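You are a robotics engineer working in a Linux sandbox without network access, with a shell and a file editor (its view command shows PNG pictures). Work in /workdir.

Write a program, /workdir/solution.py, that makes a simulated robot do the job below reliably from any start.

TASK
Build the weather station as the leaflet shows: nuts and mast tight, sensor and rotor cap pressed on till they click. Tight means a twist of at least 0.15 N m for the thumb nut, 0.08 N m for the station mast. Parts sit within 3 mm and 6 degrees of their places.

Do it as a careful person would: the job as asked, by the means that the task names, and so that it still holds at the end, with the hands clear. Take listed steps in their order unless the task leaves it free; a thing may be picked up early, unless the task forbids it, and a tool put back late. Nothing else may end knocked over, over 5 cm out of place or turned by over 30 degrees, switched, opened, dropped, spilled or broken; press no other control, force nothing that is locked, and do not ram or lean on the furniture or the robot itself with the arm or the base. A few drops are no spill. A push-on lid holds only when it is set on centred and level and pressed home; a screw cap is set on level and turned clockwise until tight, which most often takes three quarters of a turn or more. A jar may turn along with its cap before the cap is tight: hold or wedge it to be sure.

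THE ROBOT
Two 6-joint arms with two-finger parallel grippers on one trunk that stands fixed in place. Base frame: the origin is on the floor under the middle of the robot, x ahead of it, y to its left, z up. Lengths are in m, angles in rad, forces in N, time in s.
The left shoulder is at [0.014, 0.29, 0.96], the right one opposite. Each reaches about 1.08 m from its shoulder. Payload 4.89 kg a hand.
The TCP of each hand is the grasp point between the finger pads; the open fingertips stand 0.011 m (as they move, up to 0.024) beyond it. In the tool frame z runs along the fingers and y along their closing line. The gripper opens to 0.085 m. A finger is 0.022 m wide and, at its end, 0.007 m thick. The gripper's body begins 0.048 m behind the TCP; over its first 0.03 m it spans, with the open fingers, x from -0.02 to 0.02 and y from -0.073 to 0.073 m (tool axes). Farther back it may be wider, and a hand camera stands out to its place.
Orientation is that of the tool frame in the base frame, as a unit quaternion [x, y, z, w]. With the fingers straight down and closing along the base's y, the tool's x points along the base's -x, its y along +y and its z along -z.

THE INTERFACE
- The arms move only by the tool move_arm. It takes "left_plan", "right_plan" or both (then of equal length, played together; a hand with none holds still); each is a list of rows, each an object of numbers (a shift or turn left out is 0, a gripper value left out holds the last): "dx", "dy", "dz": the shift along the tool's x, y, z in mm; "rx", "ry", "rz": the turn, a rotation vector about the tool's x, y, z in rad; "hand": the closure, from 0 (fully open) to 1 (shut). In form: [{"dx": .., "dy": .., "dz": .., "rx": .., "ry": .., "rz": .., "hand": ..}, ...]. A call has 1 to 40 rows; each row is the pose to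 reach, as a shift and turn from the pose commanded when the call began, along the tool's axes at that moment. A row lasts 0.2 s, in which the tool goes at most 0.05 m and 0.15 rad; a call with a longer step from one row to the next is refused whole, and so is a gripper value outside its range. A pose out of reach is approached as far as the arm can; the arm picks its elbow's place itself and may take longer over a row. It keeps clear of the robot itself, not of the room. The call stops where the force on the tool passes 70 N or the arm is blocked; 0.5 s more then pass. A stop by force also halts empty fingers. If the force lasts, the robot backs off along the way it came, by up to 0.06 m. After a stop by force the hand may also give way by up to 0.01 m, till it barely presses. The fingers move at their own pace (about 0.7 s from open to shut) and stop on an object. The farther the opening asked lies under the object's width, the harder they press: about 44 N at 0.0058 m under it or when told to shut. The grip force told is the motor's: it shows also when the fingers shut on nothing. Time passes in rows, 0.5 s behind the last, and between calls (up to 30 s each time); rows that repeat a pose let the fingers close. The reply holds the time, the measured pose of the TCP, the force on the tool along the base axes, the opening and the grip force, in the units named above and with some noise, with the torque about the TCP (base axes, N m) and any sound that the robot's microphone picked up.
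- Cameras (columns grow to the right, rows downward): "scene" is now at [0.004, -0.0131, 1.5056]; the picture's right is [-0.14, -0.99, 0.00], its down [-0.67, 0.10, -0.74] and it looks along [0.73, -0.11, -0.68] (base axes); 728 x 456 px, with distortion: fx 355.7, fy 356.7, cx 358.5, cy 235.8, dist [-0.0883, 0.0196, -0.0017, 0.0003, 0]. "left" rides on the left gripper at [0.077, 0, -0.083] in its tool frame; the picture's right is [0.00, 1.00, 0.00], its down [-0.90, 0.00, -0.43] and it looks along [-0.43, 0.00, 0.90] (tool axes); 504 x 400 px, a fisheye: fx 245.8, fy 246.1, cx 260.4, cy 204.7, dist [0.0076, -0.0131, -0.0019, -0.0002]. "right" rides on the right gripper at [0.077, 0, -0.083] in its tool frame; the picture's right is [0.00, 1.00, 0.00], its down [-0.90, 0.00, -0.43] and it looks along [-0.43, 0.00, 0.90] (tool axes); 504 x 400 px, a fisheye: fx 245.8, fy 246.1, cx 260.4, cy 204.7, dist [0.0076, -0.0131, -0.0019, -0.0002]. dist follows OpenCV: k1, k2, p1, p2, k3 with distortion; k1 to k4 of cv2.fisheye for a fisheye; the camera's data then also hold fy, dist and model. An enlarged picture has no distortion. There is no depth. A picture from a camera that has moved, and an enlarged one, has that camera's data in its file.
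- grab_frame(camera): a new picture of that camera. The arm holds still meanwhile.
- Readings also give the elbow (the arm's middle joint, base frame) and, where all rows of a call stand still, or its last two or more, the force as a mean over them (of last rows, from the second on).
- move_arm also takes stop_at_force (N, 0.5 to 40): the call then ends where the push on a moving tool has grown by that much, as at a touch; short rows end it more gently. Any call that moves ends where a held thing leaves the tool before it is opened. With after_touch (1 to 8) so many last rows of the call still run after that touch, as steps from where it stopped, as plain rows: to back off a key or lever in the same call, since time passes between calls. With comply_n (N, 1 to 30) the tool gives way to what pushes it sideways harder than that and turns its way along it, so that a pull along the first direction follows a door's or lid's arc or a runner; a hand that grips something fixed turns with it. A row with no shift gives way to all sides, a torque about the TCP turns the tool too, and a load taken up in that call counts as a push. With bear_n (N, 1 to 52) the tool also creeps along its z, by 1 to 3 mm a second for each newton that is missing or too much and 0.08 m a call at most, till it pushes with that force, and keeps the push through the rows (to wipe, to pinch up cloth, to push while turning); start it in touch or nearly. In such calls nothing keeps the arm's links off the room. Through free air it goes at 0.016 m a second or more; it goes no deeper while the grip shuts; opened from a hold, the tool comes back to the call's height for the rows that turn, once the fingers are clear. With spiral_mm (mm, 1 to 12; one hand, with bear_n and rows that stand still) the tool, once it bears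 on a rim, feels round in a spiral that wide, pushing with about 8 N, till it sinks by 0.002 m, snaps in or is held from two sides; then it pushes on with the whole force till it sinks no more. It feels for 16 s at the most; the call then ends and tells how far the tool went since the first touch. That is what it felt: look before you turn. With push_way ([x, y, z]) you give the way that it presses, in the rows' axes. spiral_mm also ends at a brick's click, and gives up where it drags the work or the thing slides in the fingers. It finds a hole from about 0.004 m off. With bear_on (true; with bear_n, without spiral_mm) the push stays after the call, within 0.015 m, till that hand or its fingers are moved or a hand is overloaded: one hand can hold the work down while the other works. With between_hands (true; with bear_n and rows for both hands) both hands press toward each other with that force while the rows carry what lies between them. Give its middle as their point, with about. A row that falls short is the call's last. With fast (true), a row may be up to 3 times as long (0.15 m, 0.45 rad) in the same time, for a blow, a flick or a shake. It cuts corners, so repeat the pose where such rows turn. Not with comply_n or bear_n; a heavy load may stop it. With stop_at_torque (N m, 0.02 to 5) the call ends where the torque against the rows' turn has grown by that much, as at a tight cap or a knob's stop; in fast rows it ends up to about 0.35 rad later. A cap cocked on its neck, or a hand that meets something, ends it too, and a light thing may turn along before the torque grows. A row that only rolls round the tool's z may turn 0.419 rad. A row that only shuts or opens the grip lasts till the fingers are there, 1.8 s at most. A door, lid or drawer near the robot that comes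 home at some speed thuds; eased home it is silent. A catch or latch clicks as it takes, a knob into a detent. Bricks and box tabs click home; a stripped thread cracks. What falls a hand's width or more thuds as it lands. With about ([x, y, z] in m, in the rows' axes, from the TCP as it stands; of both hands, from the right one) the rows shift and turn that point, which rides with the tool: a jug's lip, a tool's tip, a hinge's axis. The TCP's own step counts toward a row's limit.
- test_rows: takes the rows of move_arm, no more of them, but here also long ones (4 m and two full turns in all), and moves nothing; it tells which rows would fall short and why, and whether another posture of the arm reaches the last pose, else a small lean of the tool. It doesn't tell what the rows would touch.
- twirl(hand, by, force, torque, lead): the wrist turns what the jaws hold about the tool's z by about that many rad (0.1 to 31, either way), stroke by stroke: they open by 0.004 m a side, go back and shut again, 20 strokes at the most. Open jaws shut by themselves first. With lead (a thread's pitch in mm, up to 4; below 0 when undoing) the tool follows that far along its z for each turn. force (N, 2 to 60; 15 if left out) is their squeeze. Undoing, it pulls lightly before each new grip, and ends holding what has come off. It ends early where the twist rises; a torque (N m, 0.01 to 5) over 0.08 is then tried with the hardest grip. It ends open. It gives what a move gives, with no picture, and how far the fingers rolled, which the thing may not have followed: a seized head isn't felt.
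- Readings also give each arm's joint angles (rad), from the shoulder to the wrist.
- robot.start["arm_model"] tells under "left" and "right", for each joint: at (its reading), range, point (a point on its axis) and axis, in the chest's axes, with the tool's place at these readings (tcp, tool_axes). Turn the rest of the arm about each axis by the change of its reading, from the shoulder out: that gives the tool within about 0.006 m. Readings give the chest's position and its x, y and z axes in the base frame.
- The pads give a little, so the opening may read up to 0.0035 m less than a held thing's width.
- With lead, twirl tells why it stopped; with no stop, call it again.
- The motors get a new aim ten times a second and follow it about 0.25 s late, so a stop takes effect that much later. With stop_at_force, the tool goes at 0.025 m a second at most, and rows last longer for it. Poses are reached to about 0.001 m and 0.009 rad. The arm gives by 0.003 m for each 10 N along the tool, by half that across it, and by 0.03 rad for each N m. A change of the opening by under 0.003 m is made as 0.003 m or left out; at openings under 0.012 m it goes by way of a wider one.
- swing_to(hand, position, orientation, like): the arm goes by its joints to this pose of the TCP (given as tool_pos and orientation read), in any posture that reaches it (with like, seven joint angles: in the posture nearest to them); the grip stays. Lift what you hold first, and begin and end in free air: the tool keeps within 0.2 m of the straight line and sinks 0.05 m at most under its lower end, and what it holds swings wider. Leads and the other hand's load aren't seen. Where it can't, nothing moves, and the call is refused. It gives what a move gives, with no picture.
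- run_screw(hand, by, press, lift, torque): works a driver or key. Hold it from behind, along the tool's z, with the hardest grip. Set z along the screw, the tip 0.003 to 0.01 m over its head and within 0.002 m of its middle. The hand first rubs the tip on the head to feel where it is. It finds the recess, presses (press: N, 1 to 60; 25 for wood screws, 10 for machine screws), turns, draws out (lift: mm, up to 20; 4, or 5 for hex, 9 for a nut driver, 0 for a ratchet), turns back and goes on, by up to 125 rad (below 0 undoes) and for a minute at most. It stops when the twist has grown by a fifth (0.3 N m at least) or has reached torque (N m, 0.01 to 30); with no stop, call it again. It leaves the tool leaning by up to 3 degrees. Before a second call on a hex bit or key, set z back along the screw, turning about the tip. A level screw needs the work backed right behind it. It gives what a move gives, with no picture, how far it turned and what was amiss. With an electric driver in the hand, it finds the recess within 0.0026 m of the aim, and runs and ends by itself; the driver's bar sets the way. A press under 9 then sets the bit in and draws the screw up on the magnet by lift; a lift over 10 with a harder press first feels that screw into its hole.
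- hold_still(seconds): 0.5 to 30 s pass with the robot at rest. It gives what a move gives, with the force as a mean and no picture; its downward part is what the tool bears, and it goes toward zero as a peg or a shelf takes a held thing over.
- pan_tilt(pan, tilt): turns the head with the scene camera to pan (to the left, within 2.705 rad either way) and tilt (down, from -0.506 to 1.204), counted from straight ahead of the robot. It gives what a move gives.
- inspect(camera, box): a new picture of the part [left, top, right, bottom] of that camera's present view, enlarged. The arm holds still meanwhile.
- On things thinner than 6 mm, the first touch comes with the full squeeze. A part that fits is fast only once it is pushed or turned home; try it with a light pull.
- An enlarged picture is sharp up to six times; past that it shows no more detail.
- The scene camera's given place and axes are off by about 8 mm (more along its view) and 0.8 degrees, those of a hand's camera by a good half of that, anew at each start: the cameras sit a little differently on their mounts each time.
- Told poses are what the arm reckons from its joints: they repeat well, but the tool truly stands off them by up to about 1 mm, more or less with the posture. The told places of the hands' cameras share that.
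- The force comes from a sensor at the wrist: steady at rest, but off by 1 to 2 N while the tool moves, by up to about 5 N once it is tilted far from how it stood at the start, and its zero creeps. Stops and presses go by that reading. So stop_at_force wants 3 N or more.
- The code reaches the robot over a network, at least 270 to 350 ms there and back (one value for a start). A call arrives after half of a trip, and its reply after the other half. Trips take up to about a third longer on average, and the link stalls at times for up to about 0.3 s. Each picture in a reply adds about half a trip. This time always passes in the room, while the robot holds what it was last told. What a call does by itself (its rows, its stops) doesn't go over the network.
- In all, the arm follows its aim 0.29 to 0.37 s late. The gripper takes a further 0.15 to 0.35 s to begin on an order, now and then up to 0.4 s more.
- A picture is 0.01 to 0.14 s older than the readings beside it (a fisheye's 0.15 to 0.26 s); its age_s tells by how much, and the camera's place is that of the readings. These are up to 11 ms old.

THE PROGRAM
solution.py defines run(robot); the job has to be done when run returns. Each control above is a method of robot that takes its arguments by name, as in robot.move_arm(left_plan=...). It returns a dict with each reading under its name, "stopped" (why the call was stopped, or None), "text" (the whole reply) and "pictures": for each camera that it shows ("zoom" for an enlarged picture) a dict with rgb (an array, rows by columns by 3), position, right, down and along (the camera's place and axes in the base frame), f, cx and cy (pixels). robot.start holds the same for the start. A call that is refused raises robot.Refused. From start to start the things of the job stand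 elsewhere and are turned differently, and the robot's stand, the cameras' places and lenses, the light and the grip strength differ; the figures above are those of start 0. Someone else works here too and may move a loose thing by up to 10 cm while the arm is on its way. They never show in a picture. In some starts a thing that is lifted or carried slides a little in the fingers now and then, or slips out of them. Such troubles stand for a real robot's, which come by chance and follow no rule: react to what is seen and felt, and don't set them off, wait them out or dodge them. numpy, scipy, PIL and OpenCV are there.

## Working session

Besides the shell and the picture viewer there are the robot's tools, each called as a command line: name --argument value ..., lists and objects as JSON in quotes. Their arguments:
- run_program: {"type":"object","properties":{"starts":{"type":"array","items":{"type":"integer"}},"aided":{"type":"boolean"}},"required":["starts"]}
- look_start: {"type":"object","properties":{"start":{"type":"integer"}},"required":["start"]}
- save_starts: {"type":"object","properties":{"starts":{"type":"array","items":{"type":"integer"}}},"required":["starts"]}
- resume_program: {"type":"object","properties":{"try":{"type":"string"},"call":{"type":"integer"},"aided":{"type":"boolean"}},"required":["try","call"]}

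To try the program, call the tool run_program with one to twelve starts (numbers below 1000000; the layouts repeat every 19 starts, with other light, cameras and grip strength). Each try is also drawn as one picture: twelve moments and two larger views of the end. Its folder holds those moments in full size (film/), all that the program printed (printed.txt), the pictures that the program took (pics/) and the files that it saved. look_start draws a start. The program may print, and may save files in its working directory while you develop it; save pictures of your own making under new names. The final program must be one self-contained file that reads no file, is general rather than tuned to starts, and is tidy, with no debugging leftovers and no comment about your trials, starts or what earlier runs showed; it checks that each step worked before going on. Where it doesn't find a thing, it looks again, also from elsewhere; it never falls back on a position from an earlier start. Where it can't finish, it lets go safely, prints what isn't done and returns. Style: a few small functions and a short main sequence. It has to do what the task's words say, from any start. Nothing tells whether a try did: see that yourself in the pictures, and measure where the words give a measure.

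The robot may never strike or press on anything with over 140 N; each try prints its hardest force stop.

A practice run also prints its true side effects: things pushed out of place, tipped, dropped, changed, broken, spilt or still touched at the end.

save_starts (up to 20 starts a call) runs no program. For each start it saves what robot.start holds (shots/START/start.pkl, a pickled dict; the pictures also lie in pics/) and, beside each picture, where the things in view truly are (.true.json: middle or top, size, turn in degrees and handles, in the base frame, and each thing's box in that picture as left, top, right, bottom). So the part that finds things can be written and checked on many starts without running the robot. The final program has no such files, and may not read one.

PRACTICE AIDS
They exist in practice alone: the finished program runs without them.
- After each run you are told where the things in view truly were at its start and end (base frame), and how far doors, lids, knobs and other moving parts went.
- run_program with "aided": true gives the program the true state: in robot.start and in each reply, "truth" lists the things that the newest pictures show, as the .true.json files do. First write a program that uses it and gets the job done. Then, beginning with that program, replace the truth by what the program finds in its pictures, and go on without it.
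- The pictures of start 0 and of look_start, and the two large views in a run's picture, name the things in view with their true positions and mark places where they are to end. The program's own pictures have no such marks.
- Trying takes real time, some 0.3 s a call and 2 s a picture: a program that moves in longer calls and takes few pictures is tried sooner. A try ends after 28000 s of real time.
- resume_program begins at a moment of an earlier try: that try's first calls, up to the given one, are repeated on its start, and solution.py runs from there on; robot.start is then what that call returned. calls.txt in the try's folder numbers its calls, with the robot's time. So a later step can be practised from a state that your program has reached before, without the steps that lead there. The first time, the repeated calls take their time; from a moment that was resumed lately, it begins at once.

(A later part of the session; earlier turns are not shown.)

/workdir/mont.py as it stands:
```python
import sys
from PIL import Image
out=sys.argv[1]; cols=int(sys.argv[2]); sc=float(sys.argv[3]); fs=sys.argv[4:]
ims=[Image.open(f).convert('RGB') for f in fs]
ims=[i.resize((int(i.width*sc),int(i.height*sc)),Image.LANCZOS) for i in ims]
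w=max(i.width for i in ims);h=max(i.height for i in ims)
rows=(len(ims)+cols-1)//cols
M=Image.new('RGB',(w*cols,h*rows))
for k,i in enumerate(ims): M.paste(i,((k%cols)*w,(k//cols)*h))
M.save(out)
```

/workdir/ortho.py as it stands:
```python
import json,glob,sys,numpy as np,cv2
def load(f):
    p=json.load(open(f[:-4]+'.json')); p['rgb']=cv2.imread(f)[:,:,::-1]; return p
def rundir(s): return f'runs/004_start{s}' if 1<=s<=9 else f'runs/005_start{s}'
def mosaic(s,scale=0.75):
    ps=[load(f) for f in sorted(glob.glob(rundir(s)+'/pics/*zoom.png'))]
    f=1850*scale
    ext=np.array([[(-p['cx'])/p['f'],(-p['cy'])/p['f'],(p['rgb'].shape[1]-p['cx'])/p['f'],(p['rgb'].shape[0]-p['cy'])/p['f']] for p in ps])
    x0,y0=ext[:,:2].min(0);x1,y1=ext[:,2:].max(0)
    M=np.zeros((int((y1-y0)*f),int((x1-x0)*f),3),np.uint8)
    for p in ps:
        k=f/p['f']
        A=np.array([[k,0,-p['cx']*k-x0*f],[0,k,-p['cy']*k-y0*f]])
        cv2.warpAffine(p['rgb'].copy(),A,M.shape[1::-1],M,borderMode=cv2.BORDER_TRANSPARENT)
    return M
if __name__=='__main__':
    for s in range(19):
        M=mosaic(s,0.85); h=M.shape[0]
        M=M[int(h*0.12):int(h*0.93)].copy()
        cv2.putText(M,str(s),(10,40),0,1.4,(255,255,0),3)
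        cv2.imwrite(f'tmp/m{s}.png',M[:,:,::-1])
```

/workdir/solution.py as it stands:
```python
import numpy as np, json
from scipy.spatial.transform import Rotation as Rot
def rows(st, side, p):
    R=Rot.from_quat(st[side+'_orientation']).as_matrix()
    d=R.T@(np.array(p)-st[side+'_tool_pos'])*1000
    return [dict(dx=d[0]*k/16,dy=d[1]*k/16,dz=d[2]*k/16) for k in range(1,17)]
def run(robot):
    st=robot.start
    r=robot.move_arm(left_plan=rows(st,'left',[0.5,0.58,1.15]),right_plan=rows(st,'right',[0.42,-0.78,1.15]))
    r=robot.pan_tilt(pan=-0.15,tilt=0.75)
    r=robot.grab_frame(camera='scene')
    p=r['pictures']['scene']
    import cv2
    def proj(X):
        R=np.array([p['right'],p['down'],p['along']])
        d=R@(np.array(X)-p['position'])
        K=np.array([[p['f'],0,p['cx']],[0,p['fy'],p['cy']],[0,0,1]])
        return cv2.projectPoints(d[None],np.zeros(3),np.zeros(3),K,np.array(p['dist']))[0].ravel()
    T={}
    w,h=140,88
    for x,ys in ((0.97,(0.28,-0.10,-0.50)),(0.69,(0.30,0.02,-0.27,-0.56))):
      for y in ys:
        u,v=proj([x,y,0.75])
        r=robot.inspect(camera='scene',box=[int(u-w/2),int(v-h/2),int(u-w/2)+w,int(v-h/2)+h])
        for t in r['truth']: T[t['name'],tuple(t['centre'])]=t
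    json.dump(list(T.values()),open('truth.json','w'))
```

View /workdir/tmp/a.png

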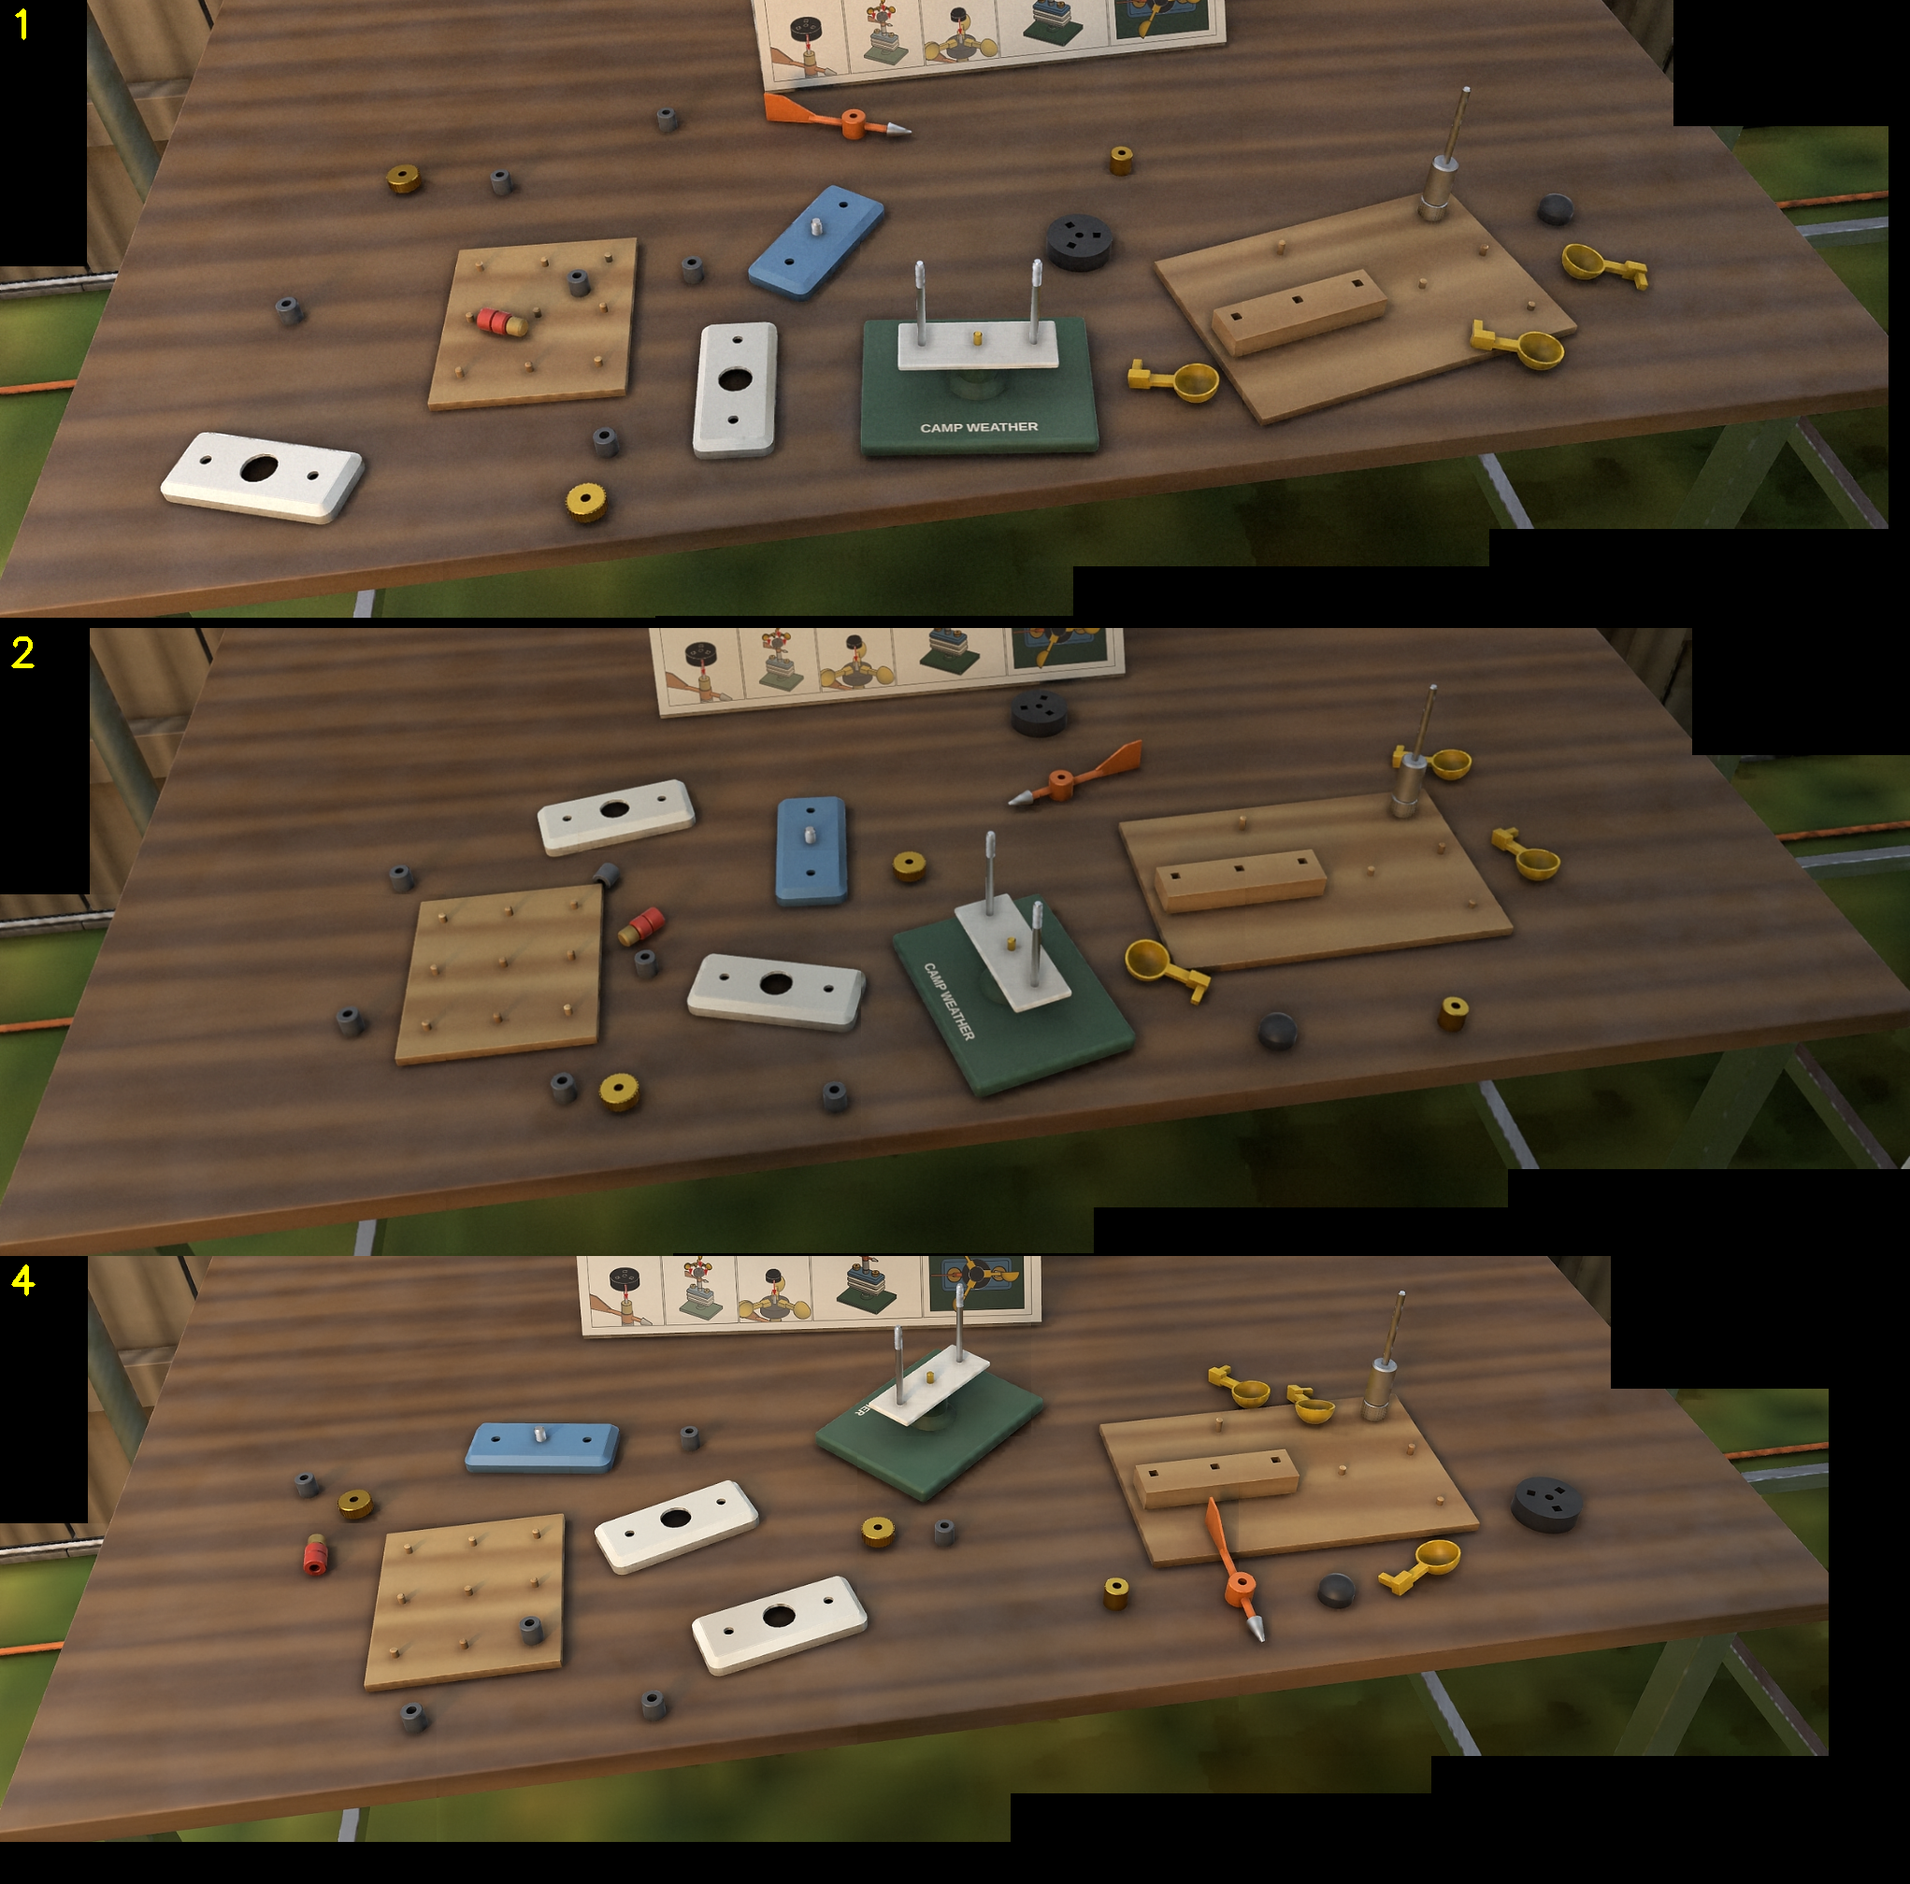

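View /workdir/tmp/b.png

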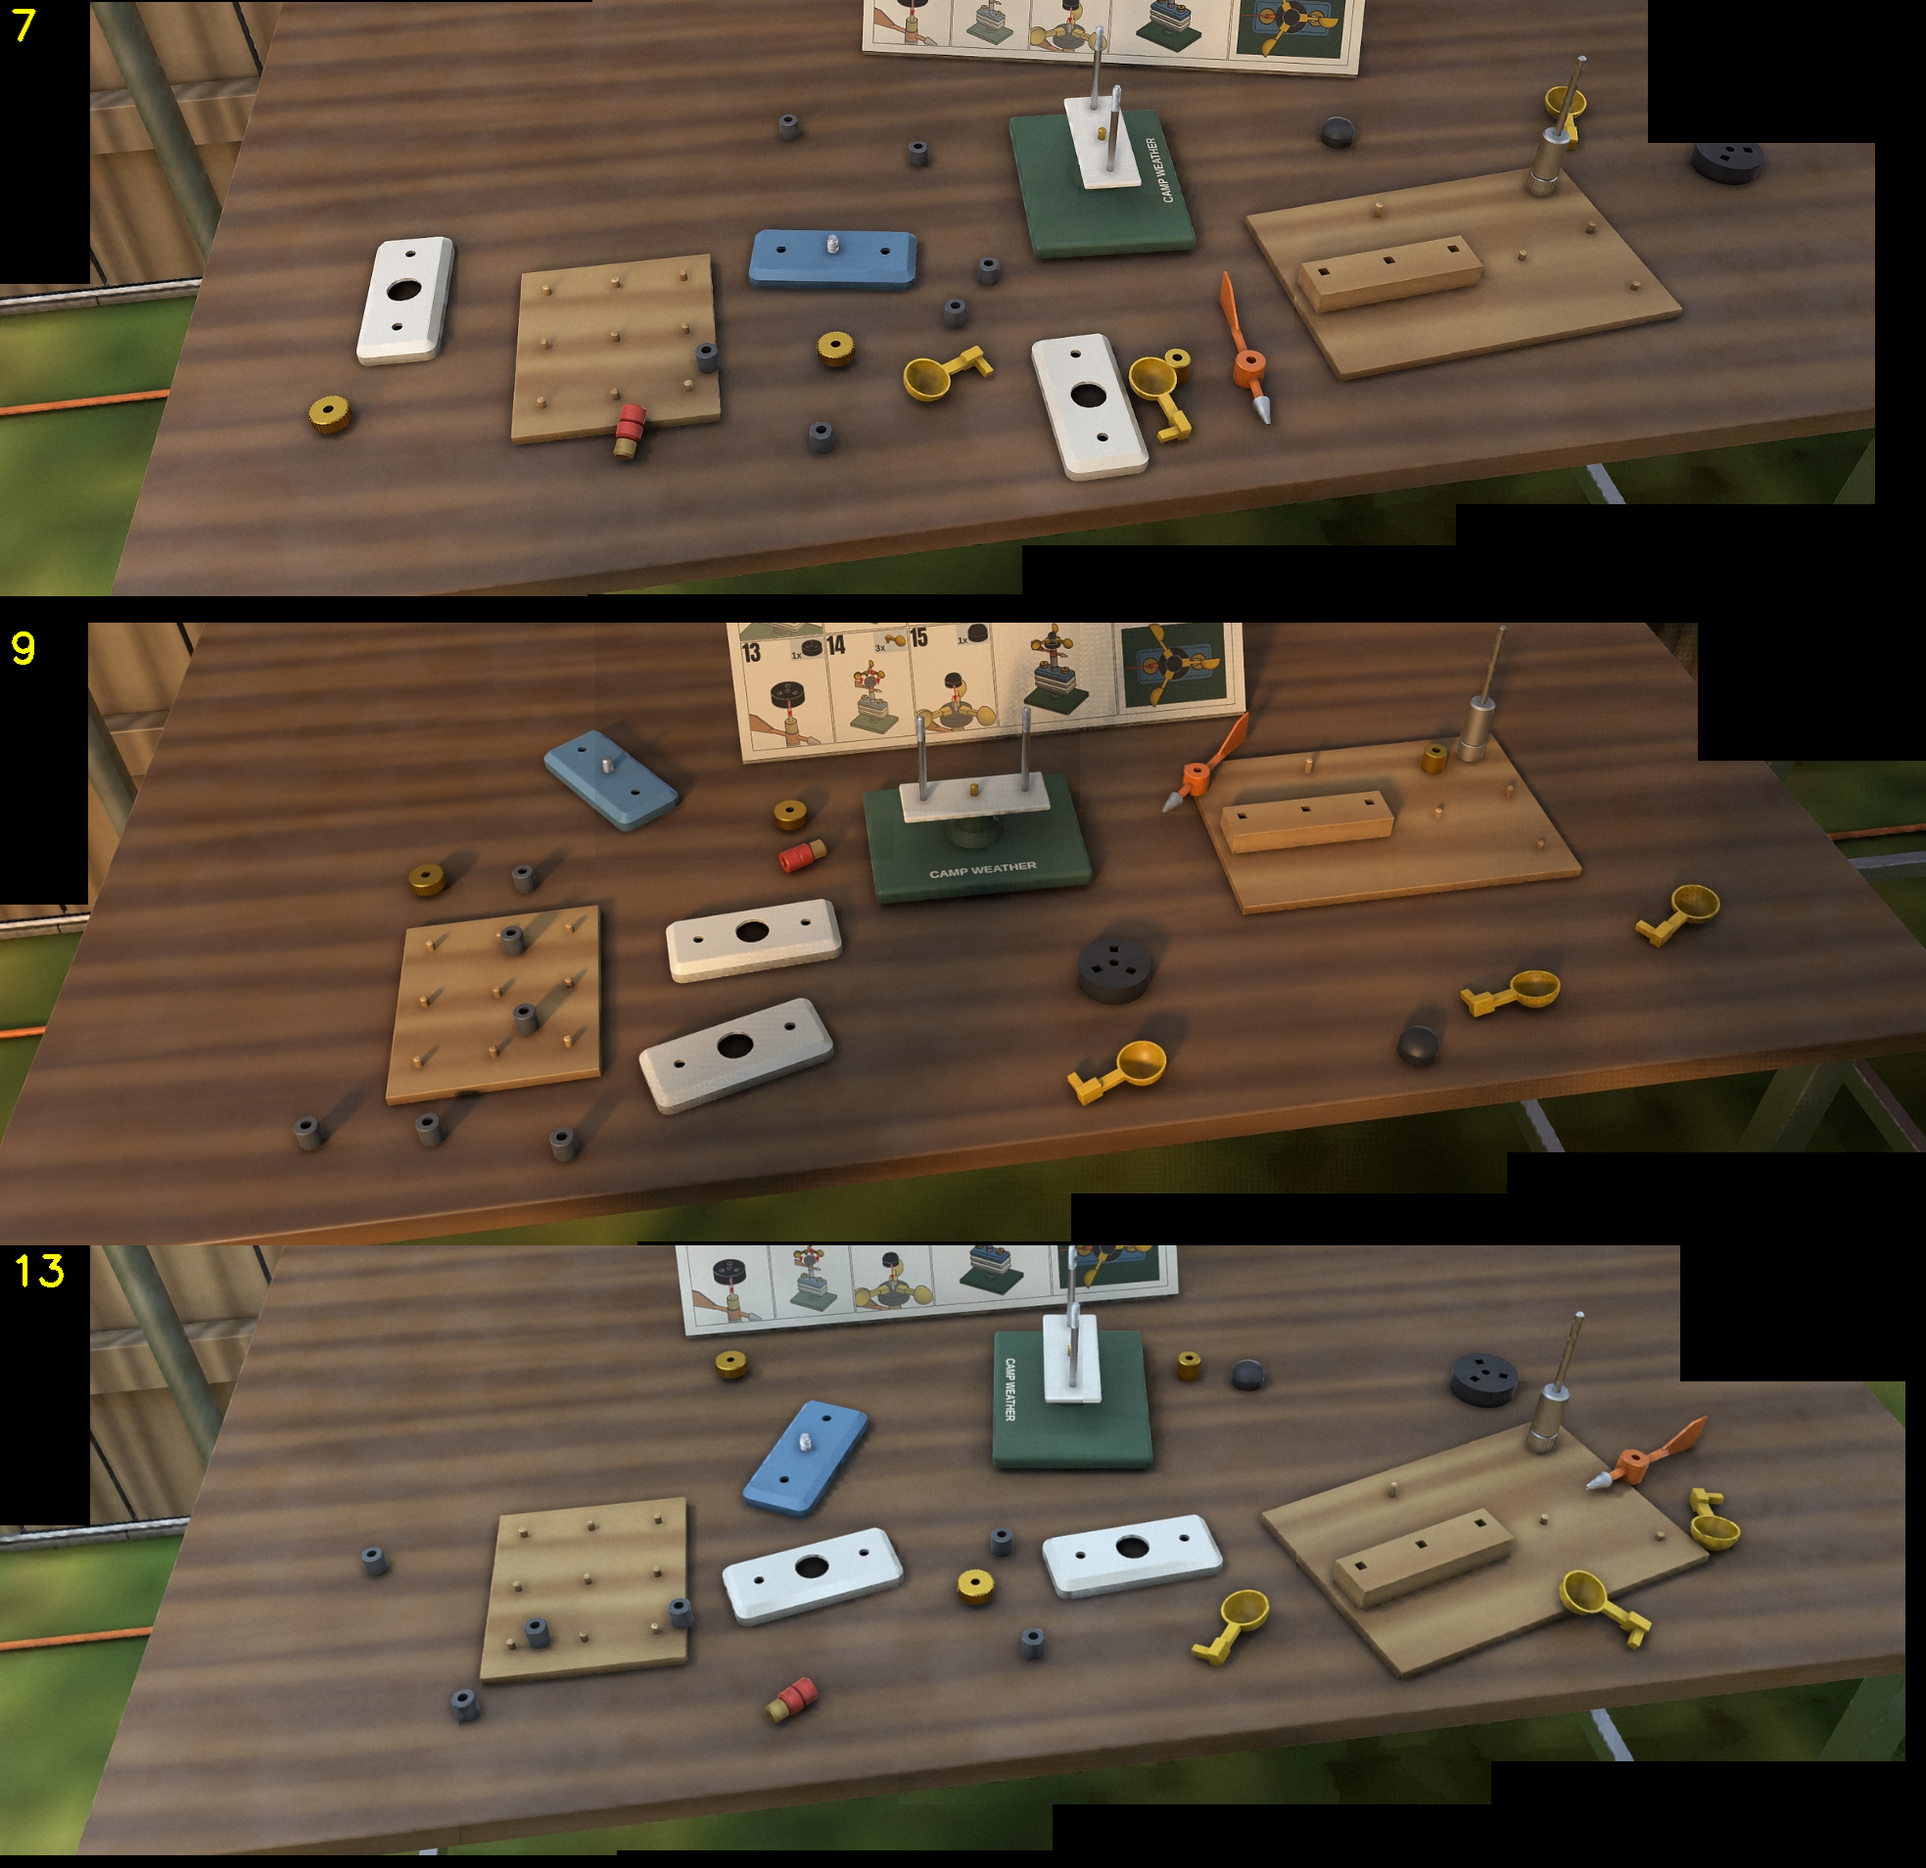

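```bash
cd /workdir; python3 mont.py tmp/a.png 2 0.5 tmp/m{3,5,6,8,10,11,12,14,15,16,17,18}.png
```

```text
(no output)
```

View /workdir/tmp/a.png

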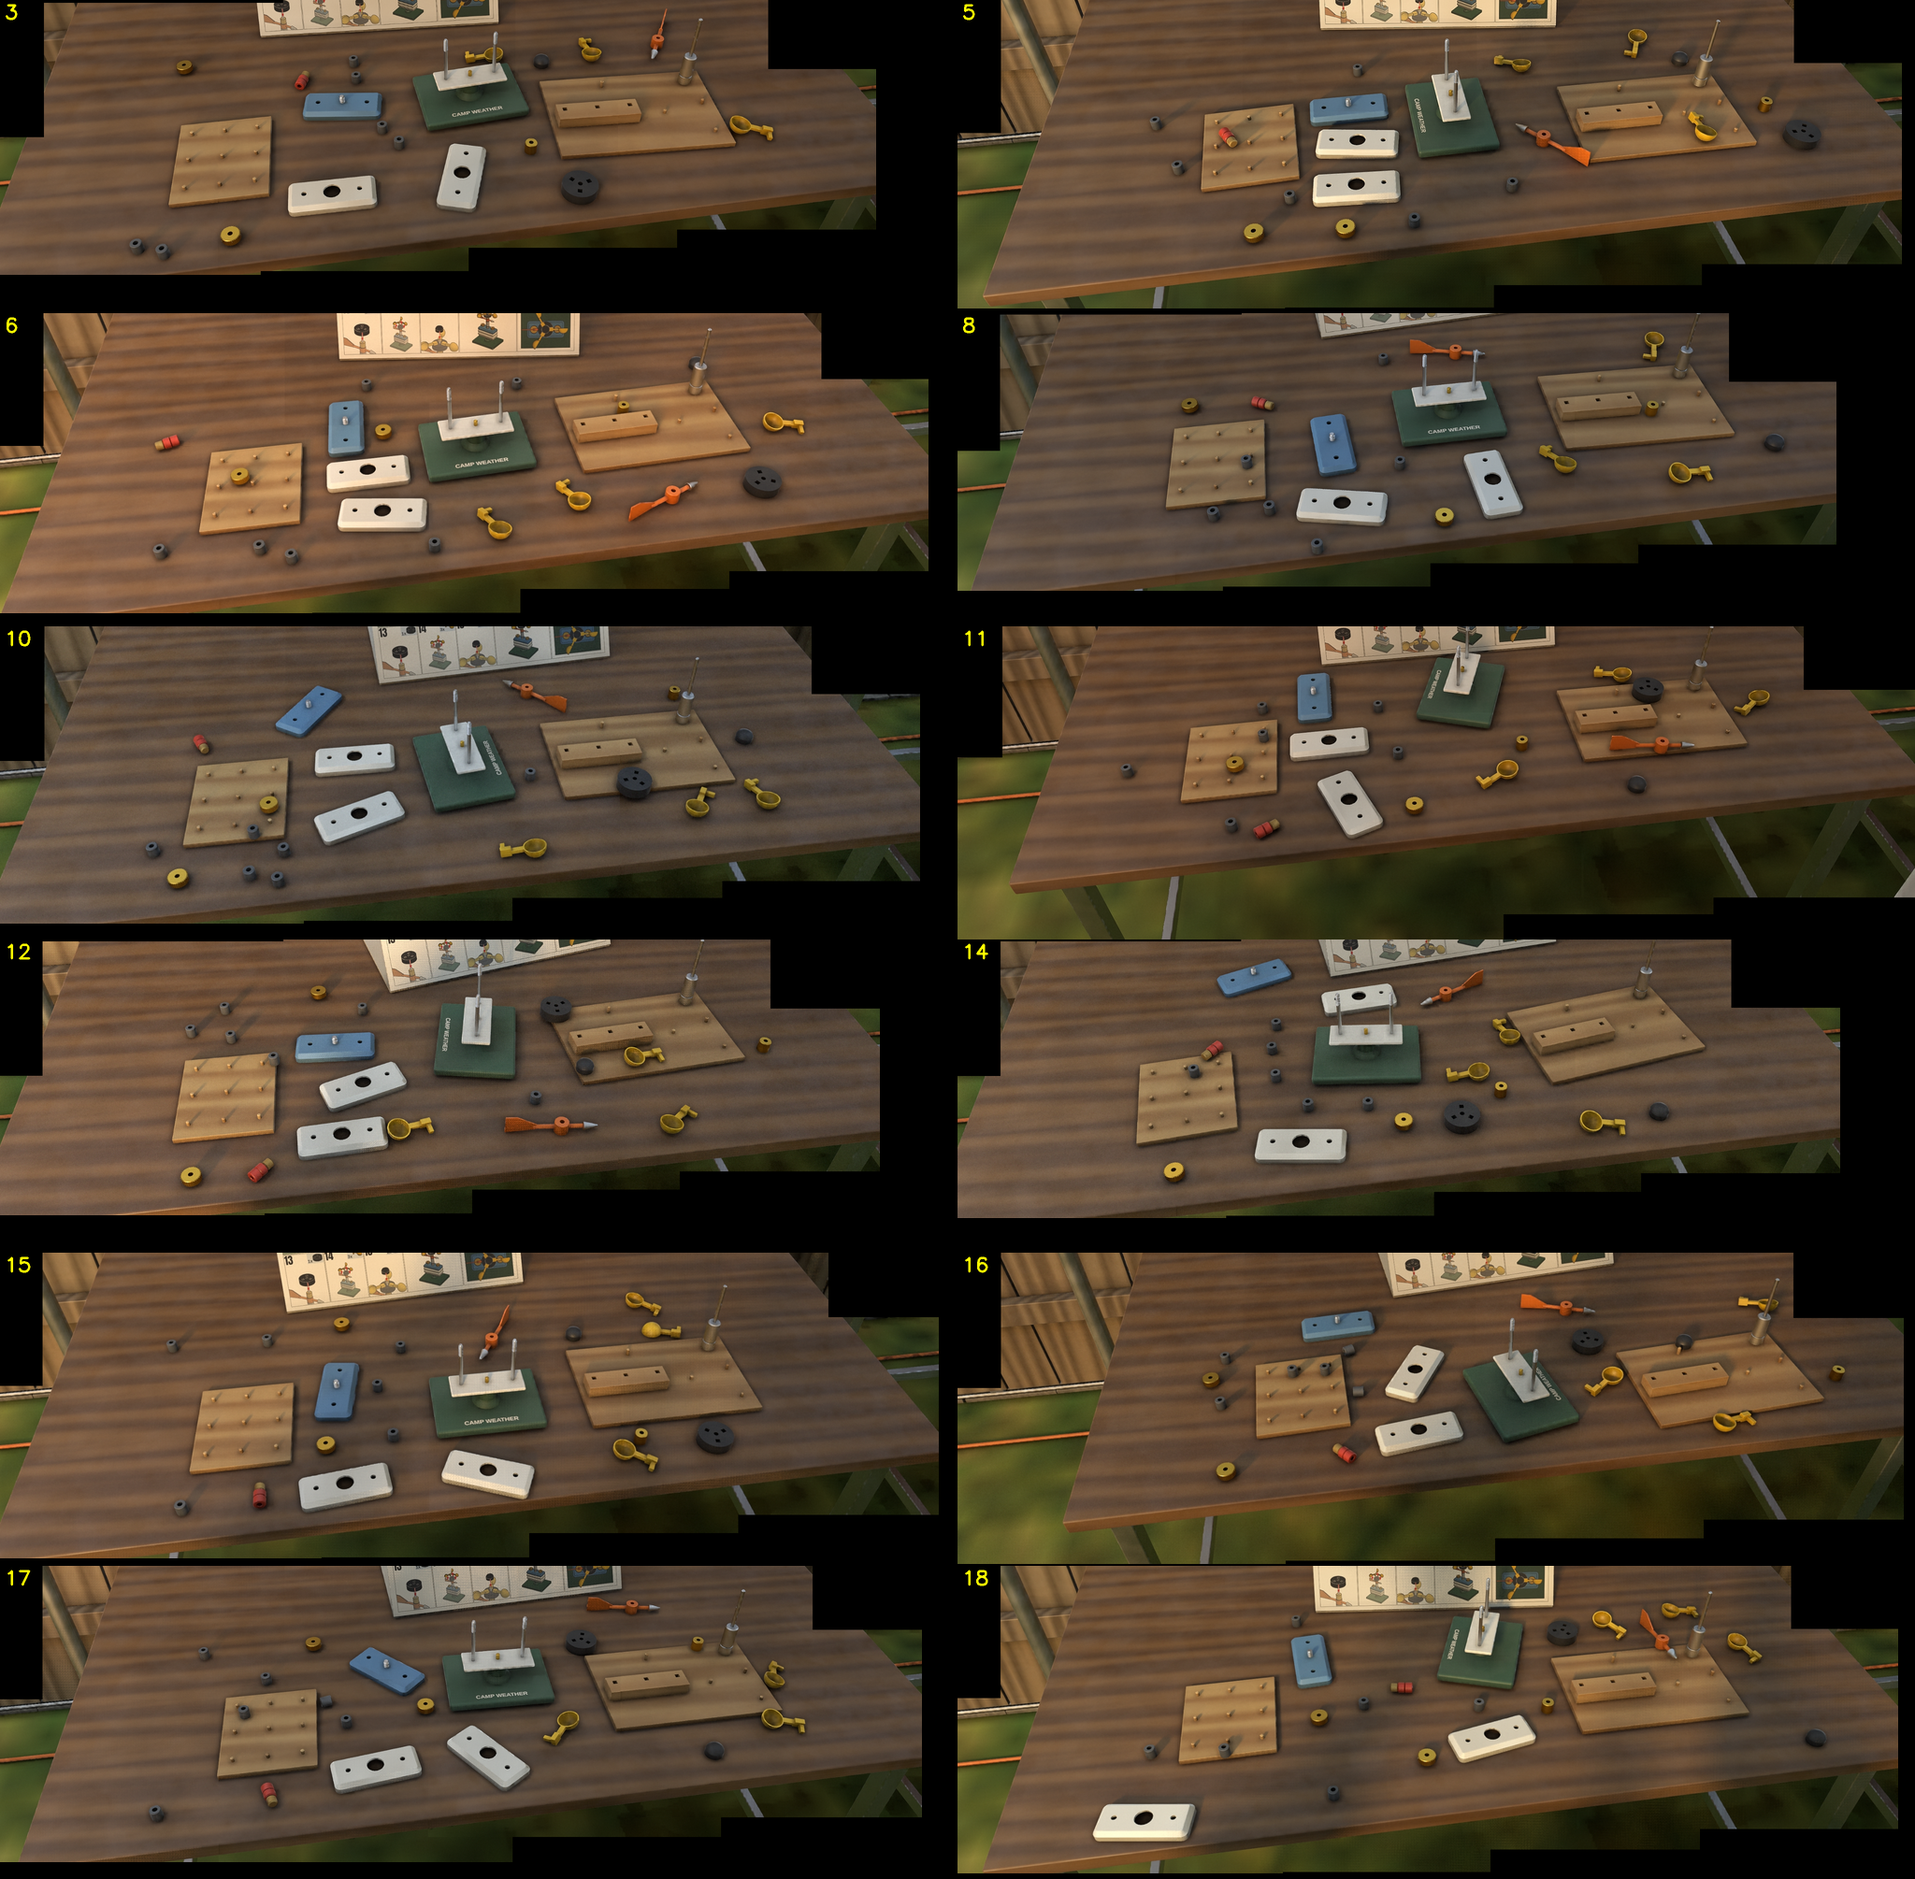

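```bash
cd /workdir
cat > core0.py <<'E'
import numpy as np, cv2, json, time
from scipy.spatial.transform import Rotation as Rot
UP=np.array([0,0,1.])
def unit(v): return v/np.linalg.norm(v,axis=-1,keepdims=True)
def pose(p=(0,0,0),rv=(0,0,0)):
    T=np.eye(4); T[:3,:3]=Rot.from_rotvec(rv).as_matrix(); T[:3,3]=p; return T
inv=np.linalg.inv
def down(p,yaw=0,tilt=0):
    """tool at p; yaw 0: camera toward robot; tilt>0: tool points away from the camera's side"""
    return pose(p,(0,0,yaw))@pose(rv=(0,np.pi-tilt,0))
def wrap(a): return (a+np.pi)%(2*np.pi)-np.pi
def ik(side,T):
    s=1 if side=='left' else -1
    z=T[...,:3,2]; W=T[...,:3,3]-0.242*z-np.array([0.06,0.42*s,0.96])
    d=np.hypot(W[...,0],W[...,1]); phi=np.arctan2(W[...,1],W[...,0])+s*np.arcsin(0.134/d)
    r=np.stack([np.cos(phi),np.sin(phi),0*phi],-1); n=np.cross(UP,r)
    u=unit(np.cross(z,n)); P=W-0.1*u; a,h=(P*r).sum(-1),P[...,2]
    c=(a*a+h*h-0.425**2-0.392**2)/(2*0.425*0.392)
    el=np.arccos(np.where(abs(c)<1,c,np.nan)); sh=np.arctan2(h,a)+np.arctan2(0.392*np.sin(el),0.425+0.392*np.cos(el))
    return np.stack([phi,sh,el,np.arctan2(u[...,2],(u*r).sum(-1)),np.arcsin((z*n).sum(-1)),np.arctan2(-(u*T[...,:3,1]).sum(-1),-(u*T[...,:3,0]).sum(-1))],-1)
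def fk(side,q):
    s=1 if side=='left' else -1
    phi,sh,el,pitch,swing,roll=q
    T=pose([0.06,0.42*s,0.96],(0,0,phi))@pose([0.425*np.cos(sh)+0.392*np.cos(sh-el),-0.134*s,0.425*np.sin(sh)+0.392*np.sin(sh-el)],(0,-pitch,0))
    return T@pose([0.1,0,0],(swing,0,0))@pose(rv=(0,np.pi,0))@pose([0,0,0.242],(0,0,-roll))
class Arm:
    def __init__(s,robot,side):
        s.robot,s.side=robot,side; s.read(robot.start); s.fish=robot.start['pictures'].get(side)
    def read(s,r):
        s.r=r; k=s.side+'_'
        s.T=pose(r[k+'tool_pos'],Rot.from_quat(r[k+'orientation']).as_rotvec()); s.width=r[k+'width']; s.force=np.array(r[k+'ft_force']); s.torque=np.array(r[k+'wrist_torque']); return r
    def rows(s,poses,hand=None,**kw):
        rows=[]
        for T in poses:
            D=inv(s.T)@T; rv=Rot.from_matrix(D[:3,:3]).as_rotvec()
            row=dict(zip(('dx','dy','dz','rx','ry','rz'),map(float,[*D[:3,3]*1000,*rv])))
            if hand is not None: row['hand']=hand
            rows.append(row)
        return s.read(s.robot.move_arm(**{s.side+'_plan':rows},**kw))
    def line(s,T,step=0.04,hand=None,**kw):
        D=inv(s.T)@T; rv=Rot.from_matrix(D[:3,:3]).as_rotvec()
        n=int(max(np.linalg.norm(D[:3,3])/step,np.linalg.norm(rv)/0.14))+1
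        return s.rows([s.T@pose(D[:3,3]*k/n,rv*k/n) for k in range(1,n+1)],hand,**kw)
    def go(s,T,hand=None):
        q0,q1=ik(s.side,s.T),ik(s.side,T)
        assert np.isfinite(q1).all(),'reach'
        n=int(max(np.linalg.norm(T[:3,3]-s.T[:3,3])/0.04,abs(q1-q0)[[0,3,4,5]].sum()/0.13))+1
        P=[fk(s.side,q0+(q1-q0)*k/n) for k in range(1,n+1)]
        for k,F in enumerate(P): F[:3,3]=s.T[:3,3]+(T[:3,3]-s.T[:3,3])*(k+1)/n
        for k in range(0,n,20): r=s.rows(P[k:k+20],hand)
        return r
    def grip(s,w,n=1): return s.rows([s.T]*n,float(np.clip(1-w/0.085,0,1)))
    def zoom(s,X,rad):
        C=s.T@MOUNT; d=(inv(C)@np.r_[X,1])[:3]
        th=np.arctan2(np.hypot(d[0],d[1]),d[2]); uv=np.array([260.4,204.7])+246*th*unit(d[:2]); h=max(246*rad/np.linalg.norm(d),33)
        box=[int(max(0,uv[0]-1.26*h)),int(max(0,uv[1]-h)),int(min(504,uv[0]+1.26*h)),int(min(400,uv[1]+h))]
        return s.robot.inspect(camera=s.side,box=box)['pictures']['zoom']
MOUNT=pose([0.077,0,-0.083],(0,-0.4435,0))@pose(rv=(0,0,np.pi/2))
E
python3 - <<'E'
exec(open('/workdir/core0.py').read())
import pickle
st=pickle.load(open('/workdir/shots/0/start.pkl','rb'))
for side in('left','right'):
    T=pose(st[side+'_tool_pos'],Rot.from_quat(st[side+'_orientation']).as_rotvec())
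    q=ik(side,T); print(q,st[side+'_joint angles'],abs(fk(side,q)-T).max())
    p=st['pictures'][side]; C=np.eye(4);C[:3,:3]=np.array([p['right'],p['down'],p['along']]).T;C[:3,3]=p['position']
    print(np.round(inv(T)@C-MOUNT,4))
    T=down([0.8,0.1,0.8],0.7,0.5); q=ik(side,T); print(q,abs(fk(side,q)-T).max())
# approx positions of unlisted parts in start 0
from ortho import *
M=mosaic(0,0.85); h=M.shape[0]
for s in range(19):
    p=pickle.load(open(f'/workdir/shots/{s}/start.pkl','rb'))['pictures']; print(s,[(p[c]['f'],p[c]['cx'],p[c]['cy']) for c in p])
ps=[load(f) for f in sorted(glob.glob('/workdir/runs/003_start0/pics/*zoom.png'))]
def hit(k,u,v,z):
    p=ps[k]; u/=0.9; v/=0.9; d=np.array(p['along'])+np.array(p['right'])*(u-p['cx'])/p['f']+np.array(p['down'])*(v-p['cy'])/p['f']; return np.round(p['position']+d*(z-p['position'][2])/d[2],3)
print('spacer',hit(0,328,318,.756),'nut',hit(0,529,276,.75),'sensor',hit(0,463,322,.748),'nut',hit(3,338,683-407,.75),'sp',hit(3,420,652-407,.756),'cap',hit(1,1142-655,252,.75),'mast',hit(2,1512-1310,286,.748),'hub',hit(2,1656-1310,319,.756))
E
```

```text
[-3.37349690e-01  1.37492943e+00  1.58131392e+00  2.54924464e-03
 -1.22529359e-03  3.37351252e-01] [0.337, 0.197, 0.0, 1.58, 1.777, 1.571, 0.339] 3.3306690738754696e-16
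[[-0.0017 -0.0007  0.0014 -0.0008]
 [ 0.     -0.002   0.0001 -0.0002]
 [-0.0008  0.0014  0.0007 -0.0007]
 [ 0.      0.      0.      0.    ]]
[-0.36803014  0.65514305  1.28854939  0.25739727  0.4335534   1.011042  ] 2.220446049250313e-16
[-2.56900037e-01  1.62401361e+00  1.86367272e+00  5.08167562e-04
 -1.93436382e-03  2.56900529e-01] [-0.258, -0.054, 0.0, 1.864, 1.812, 1.573, -0.258] 4.440892098500626e-16
[[-0.0016 -0.0003  0.0006 -0.0006]
 [ 0.     -0.0019  0.0001 -0.0005]
 [-0.0009  0.0006  0.0003  0.0007]
 [ 0.      0.      0.      0.    ]]
[0.42901142 0.55053604 1.13577243 0.48451735 0.12868949 0.2391466 ] 5.551115123125783e-16
0 [(355.7, 358.5, 235.8), (245.8, 260.4, 204.7), (245.8, 260.4, 204.7)]
1 [(333.8, 358.5, 235.8), (245.8, 260.4, 204.7), (245.8, 260.4, 204.7)]
2 [(324.9, 358.5, 235.8), (245.8, 260.4, 204.7), (245.8, 260.4, 204.7)]
3 [(417.6, 358.5, 235.8), (245.8, 260.4, 204.7), (245.8, 260.4, 204.7)]
4 [(365.7, 358.5, 235.8), (245.8, 260.4, 204.7), (245.8, 260.4, 204.7)]
5 [(333.8, 358.5, 235.8), (245.8, 260.4, 204.7), (245.8, 260.4, 204.7)]
6 [(349.8, 358.5, 235.8), (245.8, 260.4, 204.7), (245.8, 260.4, 204.7)]
7 [(389.2, 358.5, 235.8), (245.8, 260.4, 204.7), (245.8, 260.4, 204.7)]
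8 [(411.2, 358.5, 235.8), (245.8, 260.4, 204.7), (245.8, 260.4, 204.7)]
9 [(358.8, 358.5, 235.8), (245.8, 260.4, 204.7), (245.8, 260.4, 204.7)]
10 [(359.4, 358.5, 235.8), (245.8, 260.4, 204.7), (245.8, 260.4, 204.7)]
11 [(324.1, 358.5, 235.8), (245.8, 260.4, 204.7), (245.8, 260.4, 204.7)]
12 [(411.7, 358.5, 235.8), (245.8, 260.4, 204.7), (245.8, 260.4, 204.7)]
13 [(370.8, 358.5, 235.8), (245.8, 260.4, 204.7), (245.8, 260.4, 204.7)]
14 [(406.1, 358.5, 235.8), (245.8, 260.4, 204.7), (245.8, 260.4, 204.7)]
15 [(339.7, 358.5, 235.8), (245.8, 260.4, 204.7), (245.8, 260.4, 204.7)]
16 [(333.3, 358.5, 235.8), (245.8, 260.4, 204.7), (245.8, 260.4, 204.7)]
17 [(357.8, 358.5, 235.8), (245.8, 260.4, 204.7), (245.8, 260.4, 204.7)]
18 [(335.8, 358.5, 235.8), (245.8, 260.4, 204.7), (245.8, 260.4, 204.7)]
spacer [0.941 0.346 0.756] nut [0.982 0.174 0.75 ] sensor [0.927 0.23  0.748] nut [0.623 0.292 0.75 ] sp [0.638 0.234 0.756] cap [ 0.945 -0.293  0.75 ] mast [ 0.864 -0.527  0.748] hub [ 0.792 -0.63   0.756]
```

```bash
cd /workdir; cat > exp.py <<'E'
def aim(X,D,yaw,tilt):
    T=down([0,0,0],yaw,tilt); C=T@MOUNT; T[:3,3]=np.array(X)-C[:3,3]-D*C[:3,2]; return T
def run(robot):
    L,R=Arm(robot,'left'),Arm(robot,'right')
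    L.go(down([0.55,0.45,1.1]))
    log=[]
    def views(A,name,X,rad,D,vs):
        first=True
        for yaw,tilt in vs:
            T=aim(X,D,yaw,tilt)
            if not ik(A.side,T)[2]>0.25: print('skip',name,yaw,tilt); continue
            H=T.copy(); H[2,3]=max(T[2,3],0.93)
            if first and ik(A.side,H)[2]>0.2: A.go(H)
            first=False
            A.go(T); r=A.rows([A.T]); p=A.zoom(X,rad)
            print(name,yaw,tilt,np.round((A.T[:3,3]-T[:3,3])*1000,1),A.r['stopped'])
            log.append(dict(name=name,side=A.side,T=A.T.tolist(),X=X))
        H=A.T.copy(); H[2,3]=max(H[2,3],0.93); H[0,3]-=0.03; A.line(H)
    views(R,'foot',[0.877,-0.193,0.8],0.11,0.27,[(0,0),(1.2,0),(-1.2,0),(0.5,0.6)])
    views(R,'roof',[0.906,-0.068,0.755],0.065,0.25,[(0.6,0.2),(1.3,0.3),(-0.2,0.3)])
    views(R,'louvre',[0.716,-0.094,0.75],0.065,0.2,[(0,0),(1.2,0),(-1.0,0.5)])
    views(R,'spacer',[0.801,-0.103,0.75],0.02,0.2,[(0,0),(-0.5,0.4)])
    views(R,'cup',[0.651,-0.268,0.75],0.04,0.18,[(0,-0.4),(0.4,0.4),(1.9,0.4),(-1.2,0.4),(-2.4,0.3)])
    views(R,'collar',[0.638,-0.512,0.75],0.02,0.18,[(0,0),(1.2,0.4)])
    views(R,'hub',[0.785,-0.629,0.75],0.035,0.18,[(0,-0.3),(0.6,0.4)])
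    views(R,'mast',[0.85,-0.535,0.81],0.085,0.25,[(0,0.5),(0.9,0.4),(-0.8,0.4)])
    views(R,'cap',[0.935,-0.30,0.75],0.025,0.2,[(0,0.2),(0.5,0.5)])
    views(R,'vane',[0.988,-0.43,0.755],0.07,0.22,[(0.0,0.2),(0.6,0.6)])
    R.go(down([0.55,-0.45,1.1]))
    views(L,'nut',[0.64,0.28,0.75],0.025,0.18,[(0,0),(1.2,0.4)])
    views(L,'sensor',[0.945,0.215,0.75],0.03,0.2,[(0,0.1),(-0.9,0.4),(0.7,0.4)])
    json.dump(log,open('log.json','w'))
    L.go(down([0.55,0.2,1.1]))
E
cat core0.py exp.py > solution.py
```

```text
(no output)
```

run_program --starts '[0]'

```text
start 0: the program ran to its end; ended at 245 s after 132 calls; force stops 0; side effects: none; picture: runs/006_start0/film.png
truly, at the start (base frame, m): station foot middle [0.877, -0.193, 0.802], turned 4.0 degrees; shield louvre middle [0.716, -0.094, 0.747], turned -63.0 degrees; shield louvre middle [0.786, 0.075, 0.747], turned -165.0 degrees; shield roof middle [0.906, -0.068, 0.753], turned 163.0 degrees; shield spacer middle [0.654, 0.22, 0.748], turned -5.0 degrees; shield spacer middle [0.674, 0.137, 0.748], turned -108.0 degrees; shield spacer middle [0.695, 0.072, 0.748], turned 75.0 degrees; shield spacer middle [0.96, 0.329, 0.748], turned -37.0 degrees; shield spacer middle [0.801, -0.103, 0.748], turned 88.0 degrees; shield spacer middle [0.913, 0.021, 0.748], turned -134.0 degrees; wind vane middle [0.988, -0.43, 0.754], turned 120.0 degrees; spindle collar middle [0.638, -0.512, 0.749], turned 122.0 degrees; rotor hub middle [0.785, -0.629, 0.748], turned 140.0 degrees; wind cup middle [0.657, -0.436, 0.748], turned 53.0 degrees; wind cup middle [0.757, -0.432, 0.756], turned 144.0 degrees; wind cup middle [0.651, -0.268, 0.747], turned 112.0 degrees
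truly, at the end (base frame, m): station foot middle [0.877, -0.193, 0.802], turned 4.0 degrees; shield louvre middle [0.716, -0.094, 0.747], turned -63.0 degrees; shield louvre middle [0.786, 0.075, 0.747], turned -165.0 degrees; shield roof middle [0.906, -0.068, 0.753], turned 163.0 degrees; shield spacer middle [0.654, 0.22, 0.748], turned -5.0 degrees; shield spacer middle [0.674, 0.137, 0.748], turned -108.0 degrees; shield spacer middle [0.695, 0.072, 0.748], turned 75.0 degrees; shield spacer middle [0.96, 0.329, 0.748], turned -37.0 degrees; shield spacer middle [0.801, -0.103, 0.748], turned 88.0 degrees; shield spacer middle [0.913, 0.021, 0.748], turned -134.0 degrees; wind vane middle [0.988, -0.43, 0.754], turned 120.0 degrees; spindle collar middle [0.638, -0.512, 0.749], turned 122.0 degrees; rotor hub middle [0.785, -0.629, 0.748], turned 140.0 degrees; wind cup middle [0.657, -0.436, 0.748], turned 53.0 degrees; wind cup middle [0.757, -0.432, 0.756], turned 144.0 degrees; wind cup middle [0.651, -0.268, 0.747], turned 112.0 degrees
foot 0 0 [ 0.4 -1.1  0.6] None
foot 1.2 0 [-0.2  0.5 -0.2] None
foot -1.2 0 [-0.7 -0.4  0.7] None
foot 0.5 0.6 [-0.1 -0.3  0.6] None
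roof 0.6 0.2 [-0.2 -0.1 -0.1] None
roof 1.3 0.3 [-0.2 -0.3  0.4] None
roof -0.2 0.3 [-0.3 -0.2 -0.1] None
louvre 0 0 [0.3 0.7 0.2] None
louvre 1.2 0 [-0.1 -0.5  0.5] None
louvre -1.0 0.5 [-0.  -0.   0.2] None
spacer 0 0 [-0.4 -0.2  0.1] None
spacer -0.5 0.4 [ 0.6  0.1 -0.1] None
cup 0 -0.4 [ 0.  -0.4  0. ] None
cup 0.4 0.4 [-0.5 -0.5 -0.2] None
cup 1.9 0.4 [0.3 0.3 0.1] None
cup -1.2 0.4 [ 0.   1.1 -0. ] None
cup -2.4 0.3 [-0.3 -0.4  0.2] None
collar 0 0 [-0.7 -0.2 -0.1] None
collar 1.2 0.4 [ 0.7  0.5 -0.1] None
hub 0 -0.3 [ 0.1 -0.4  0.1] None
hub 0.6 0.4 [ 0.7 -0.4  0.5] None
mast 0 0.5 [-0.1 -0.3 -0.6] None
mast 0.9 0.4 [-0.8  0.3 -0.1] None
mast -0.8 0.4 [-0.1 -0.2  0.3] None
cap 0 0.2 [0.4 0.5 0. ] None
cap 0.5 0.5 [-0.3 -0.5  0.1] None
vane 0.0 0.2 [ 0.2 -0.1 -0.5] None
vane 0.6 0.6 [0.4 0.3 0.4] None
nut 0 0 [-0.5 -0.5  0.2] None
nut 1.2 0.4 [ 0.3  0.4 -0.5] None
sensor 0 0.1 [ 0.3  1.1 -0.4] None
sensor -0.9 0.4 [-0.2 -0.7  0.4] None
sensor 0.7 0.4 [-0.4  0.6 -0.2] None
```

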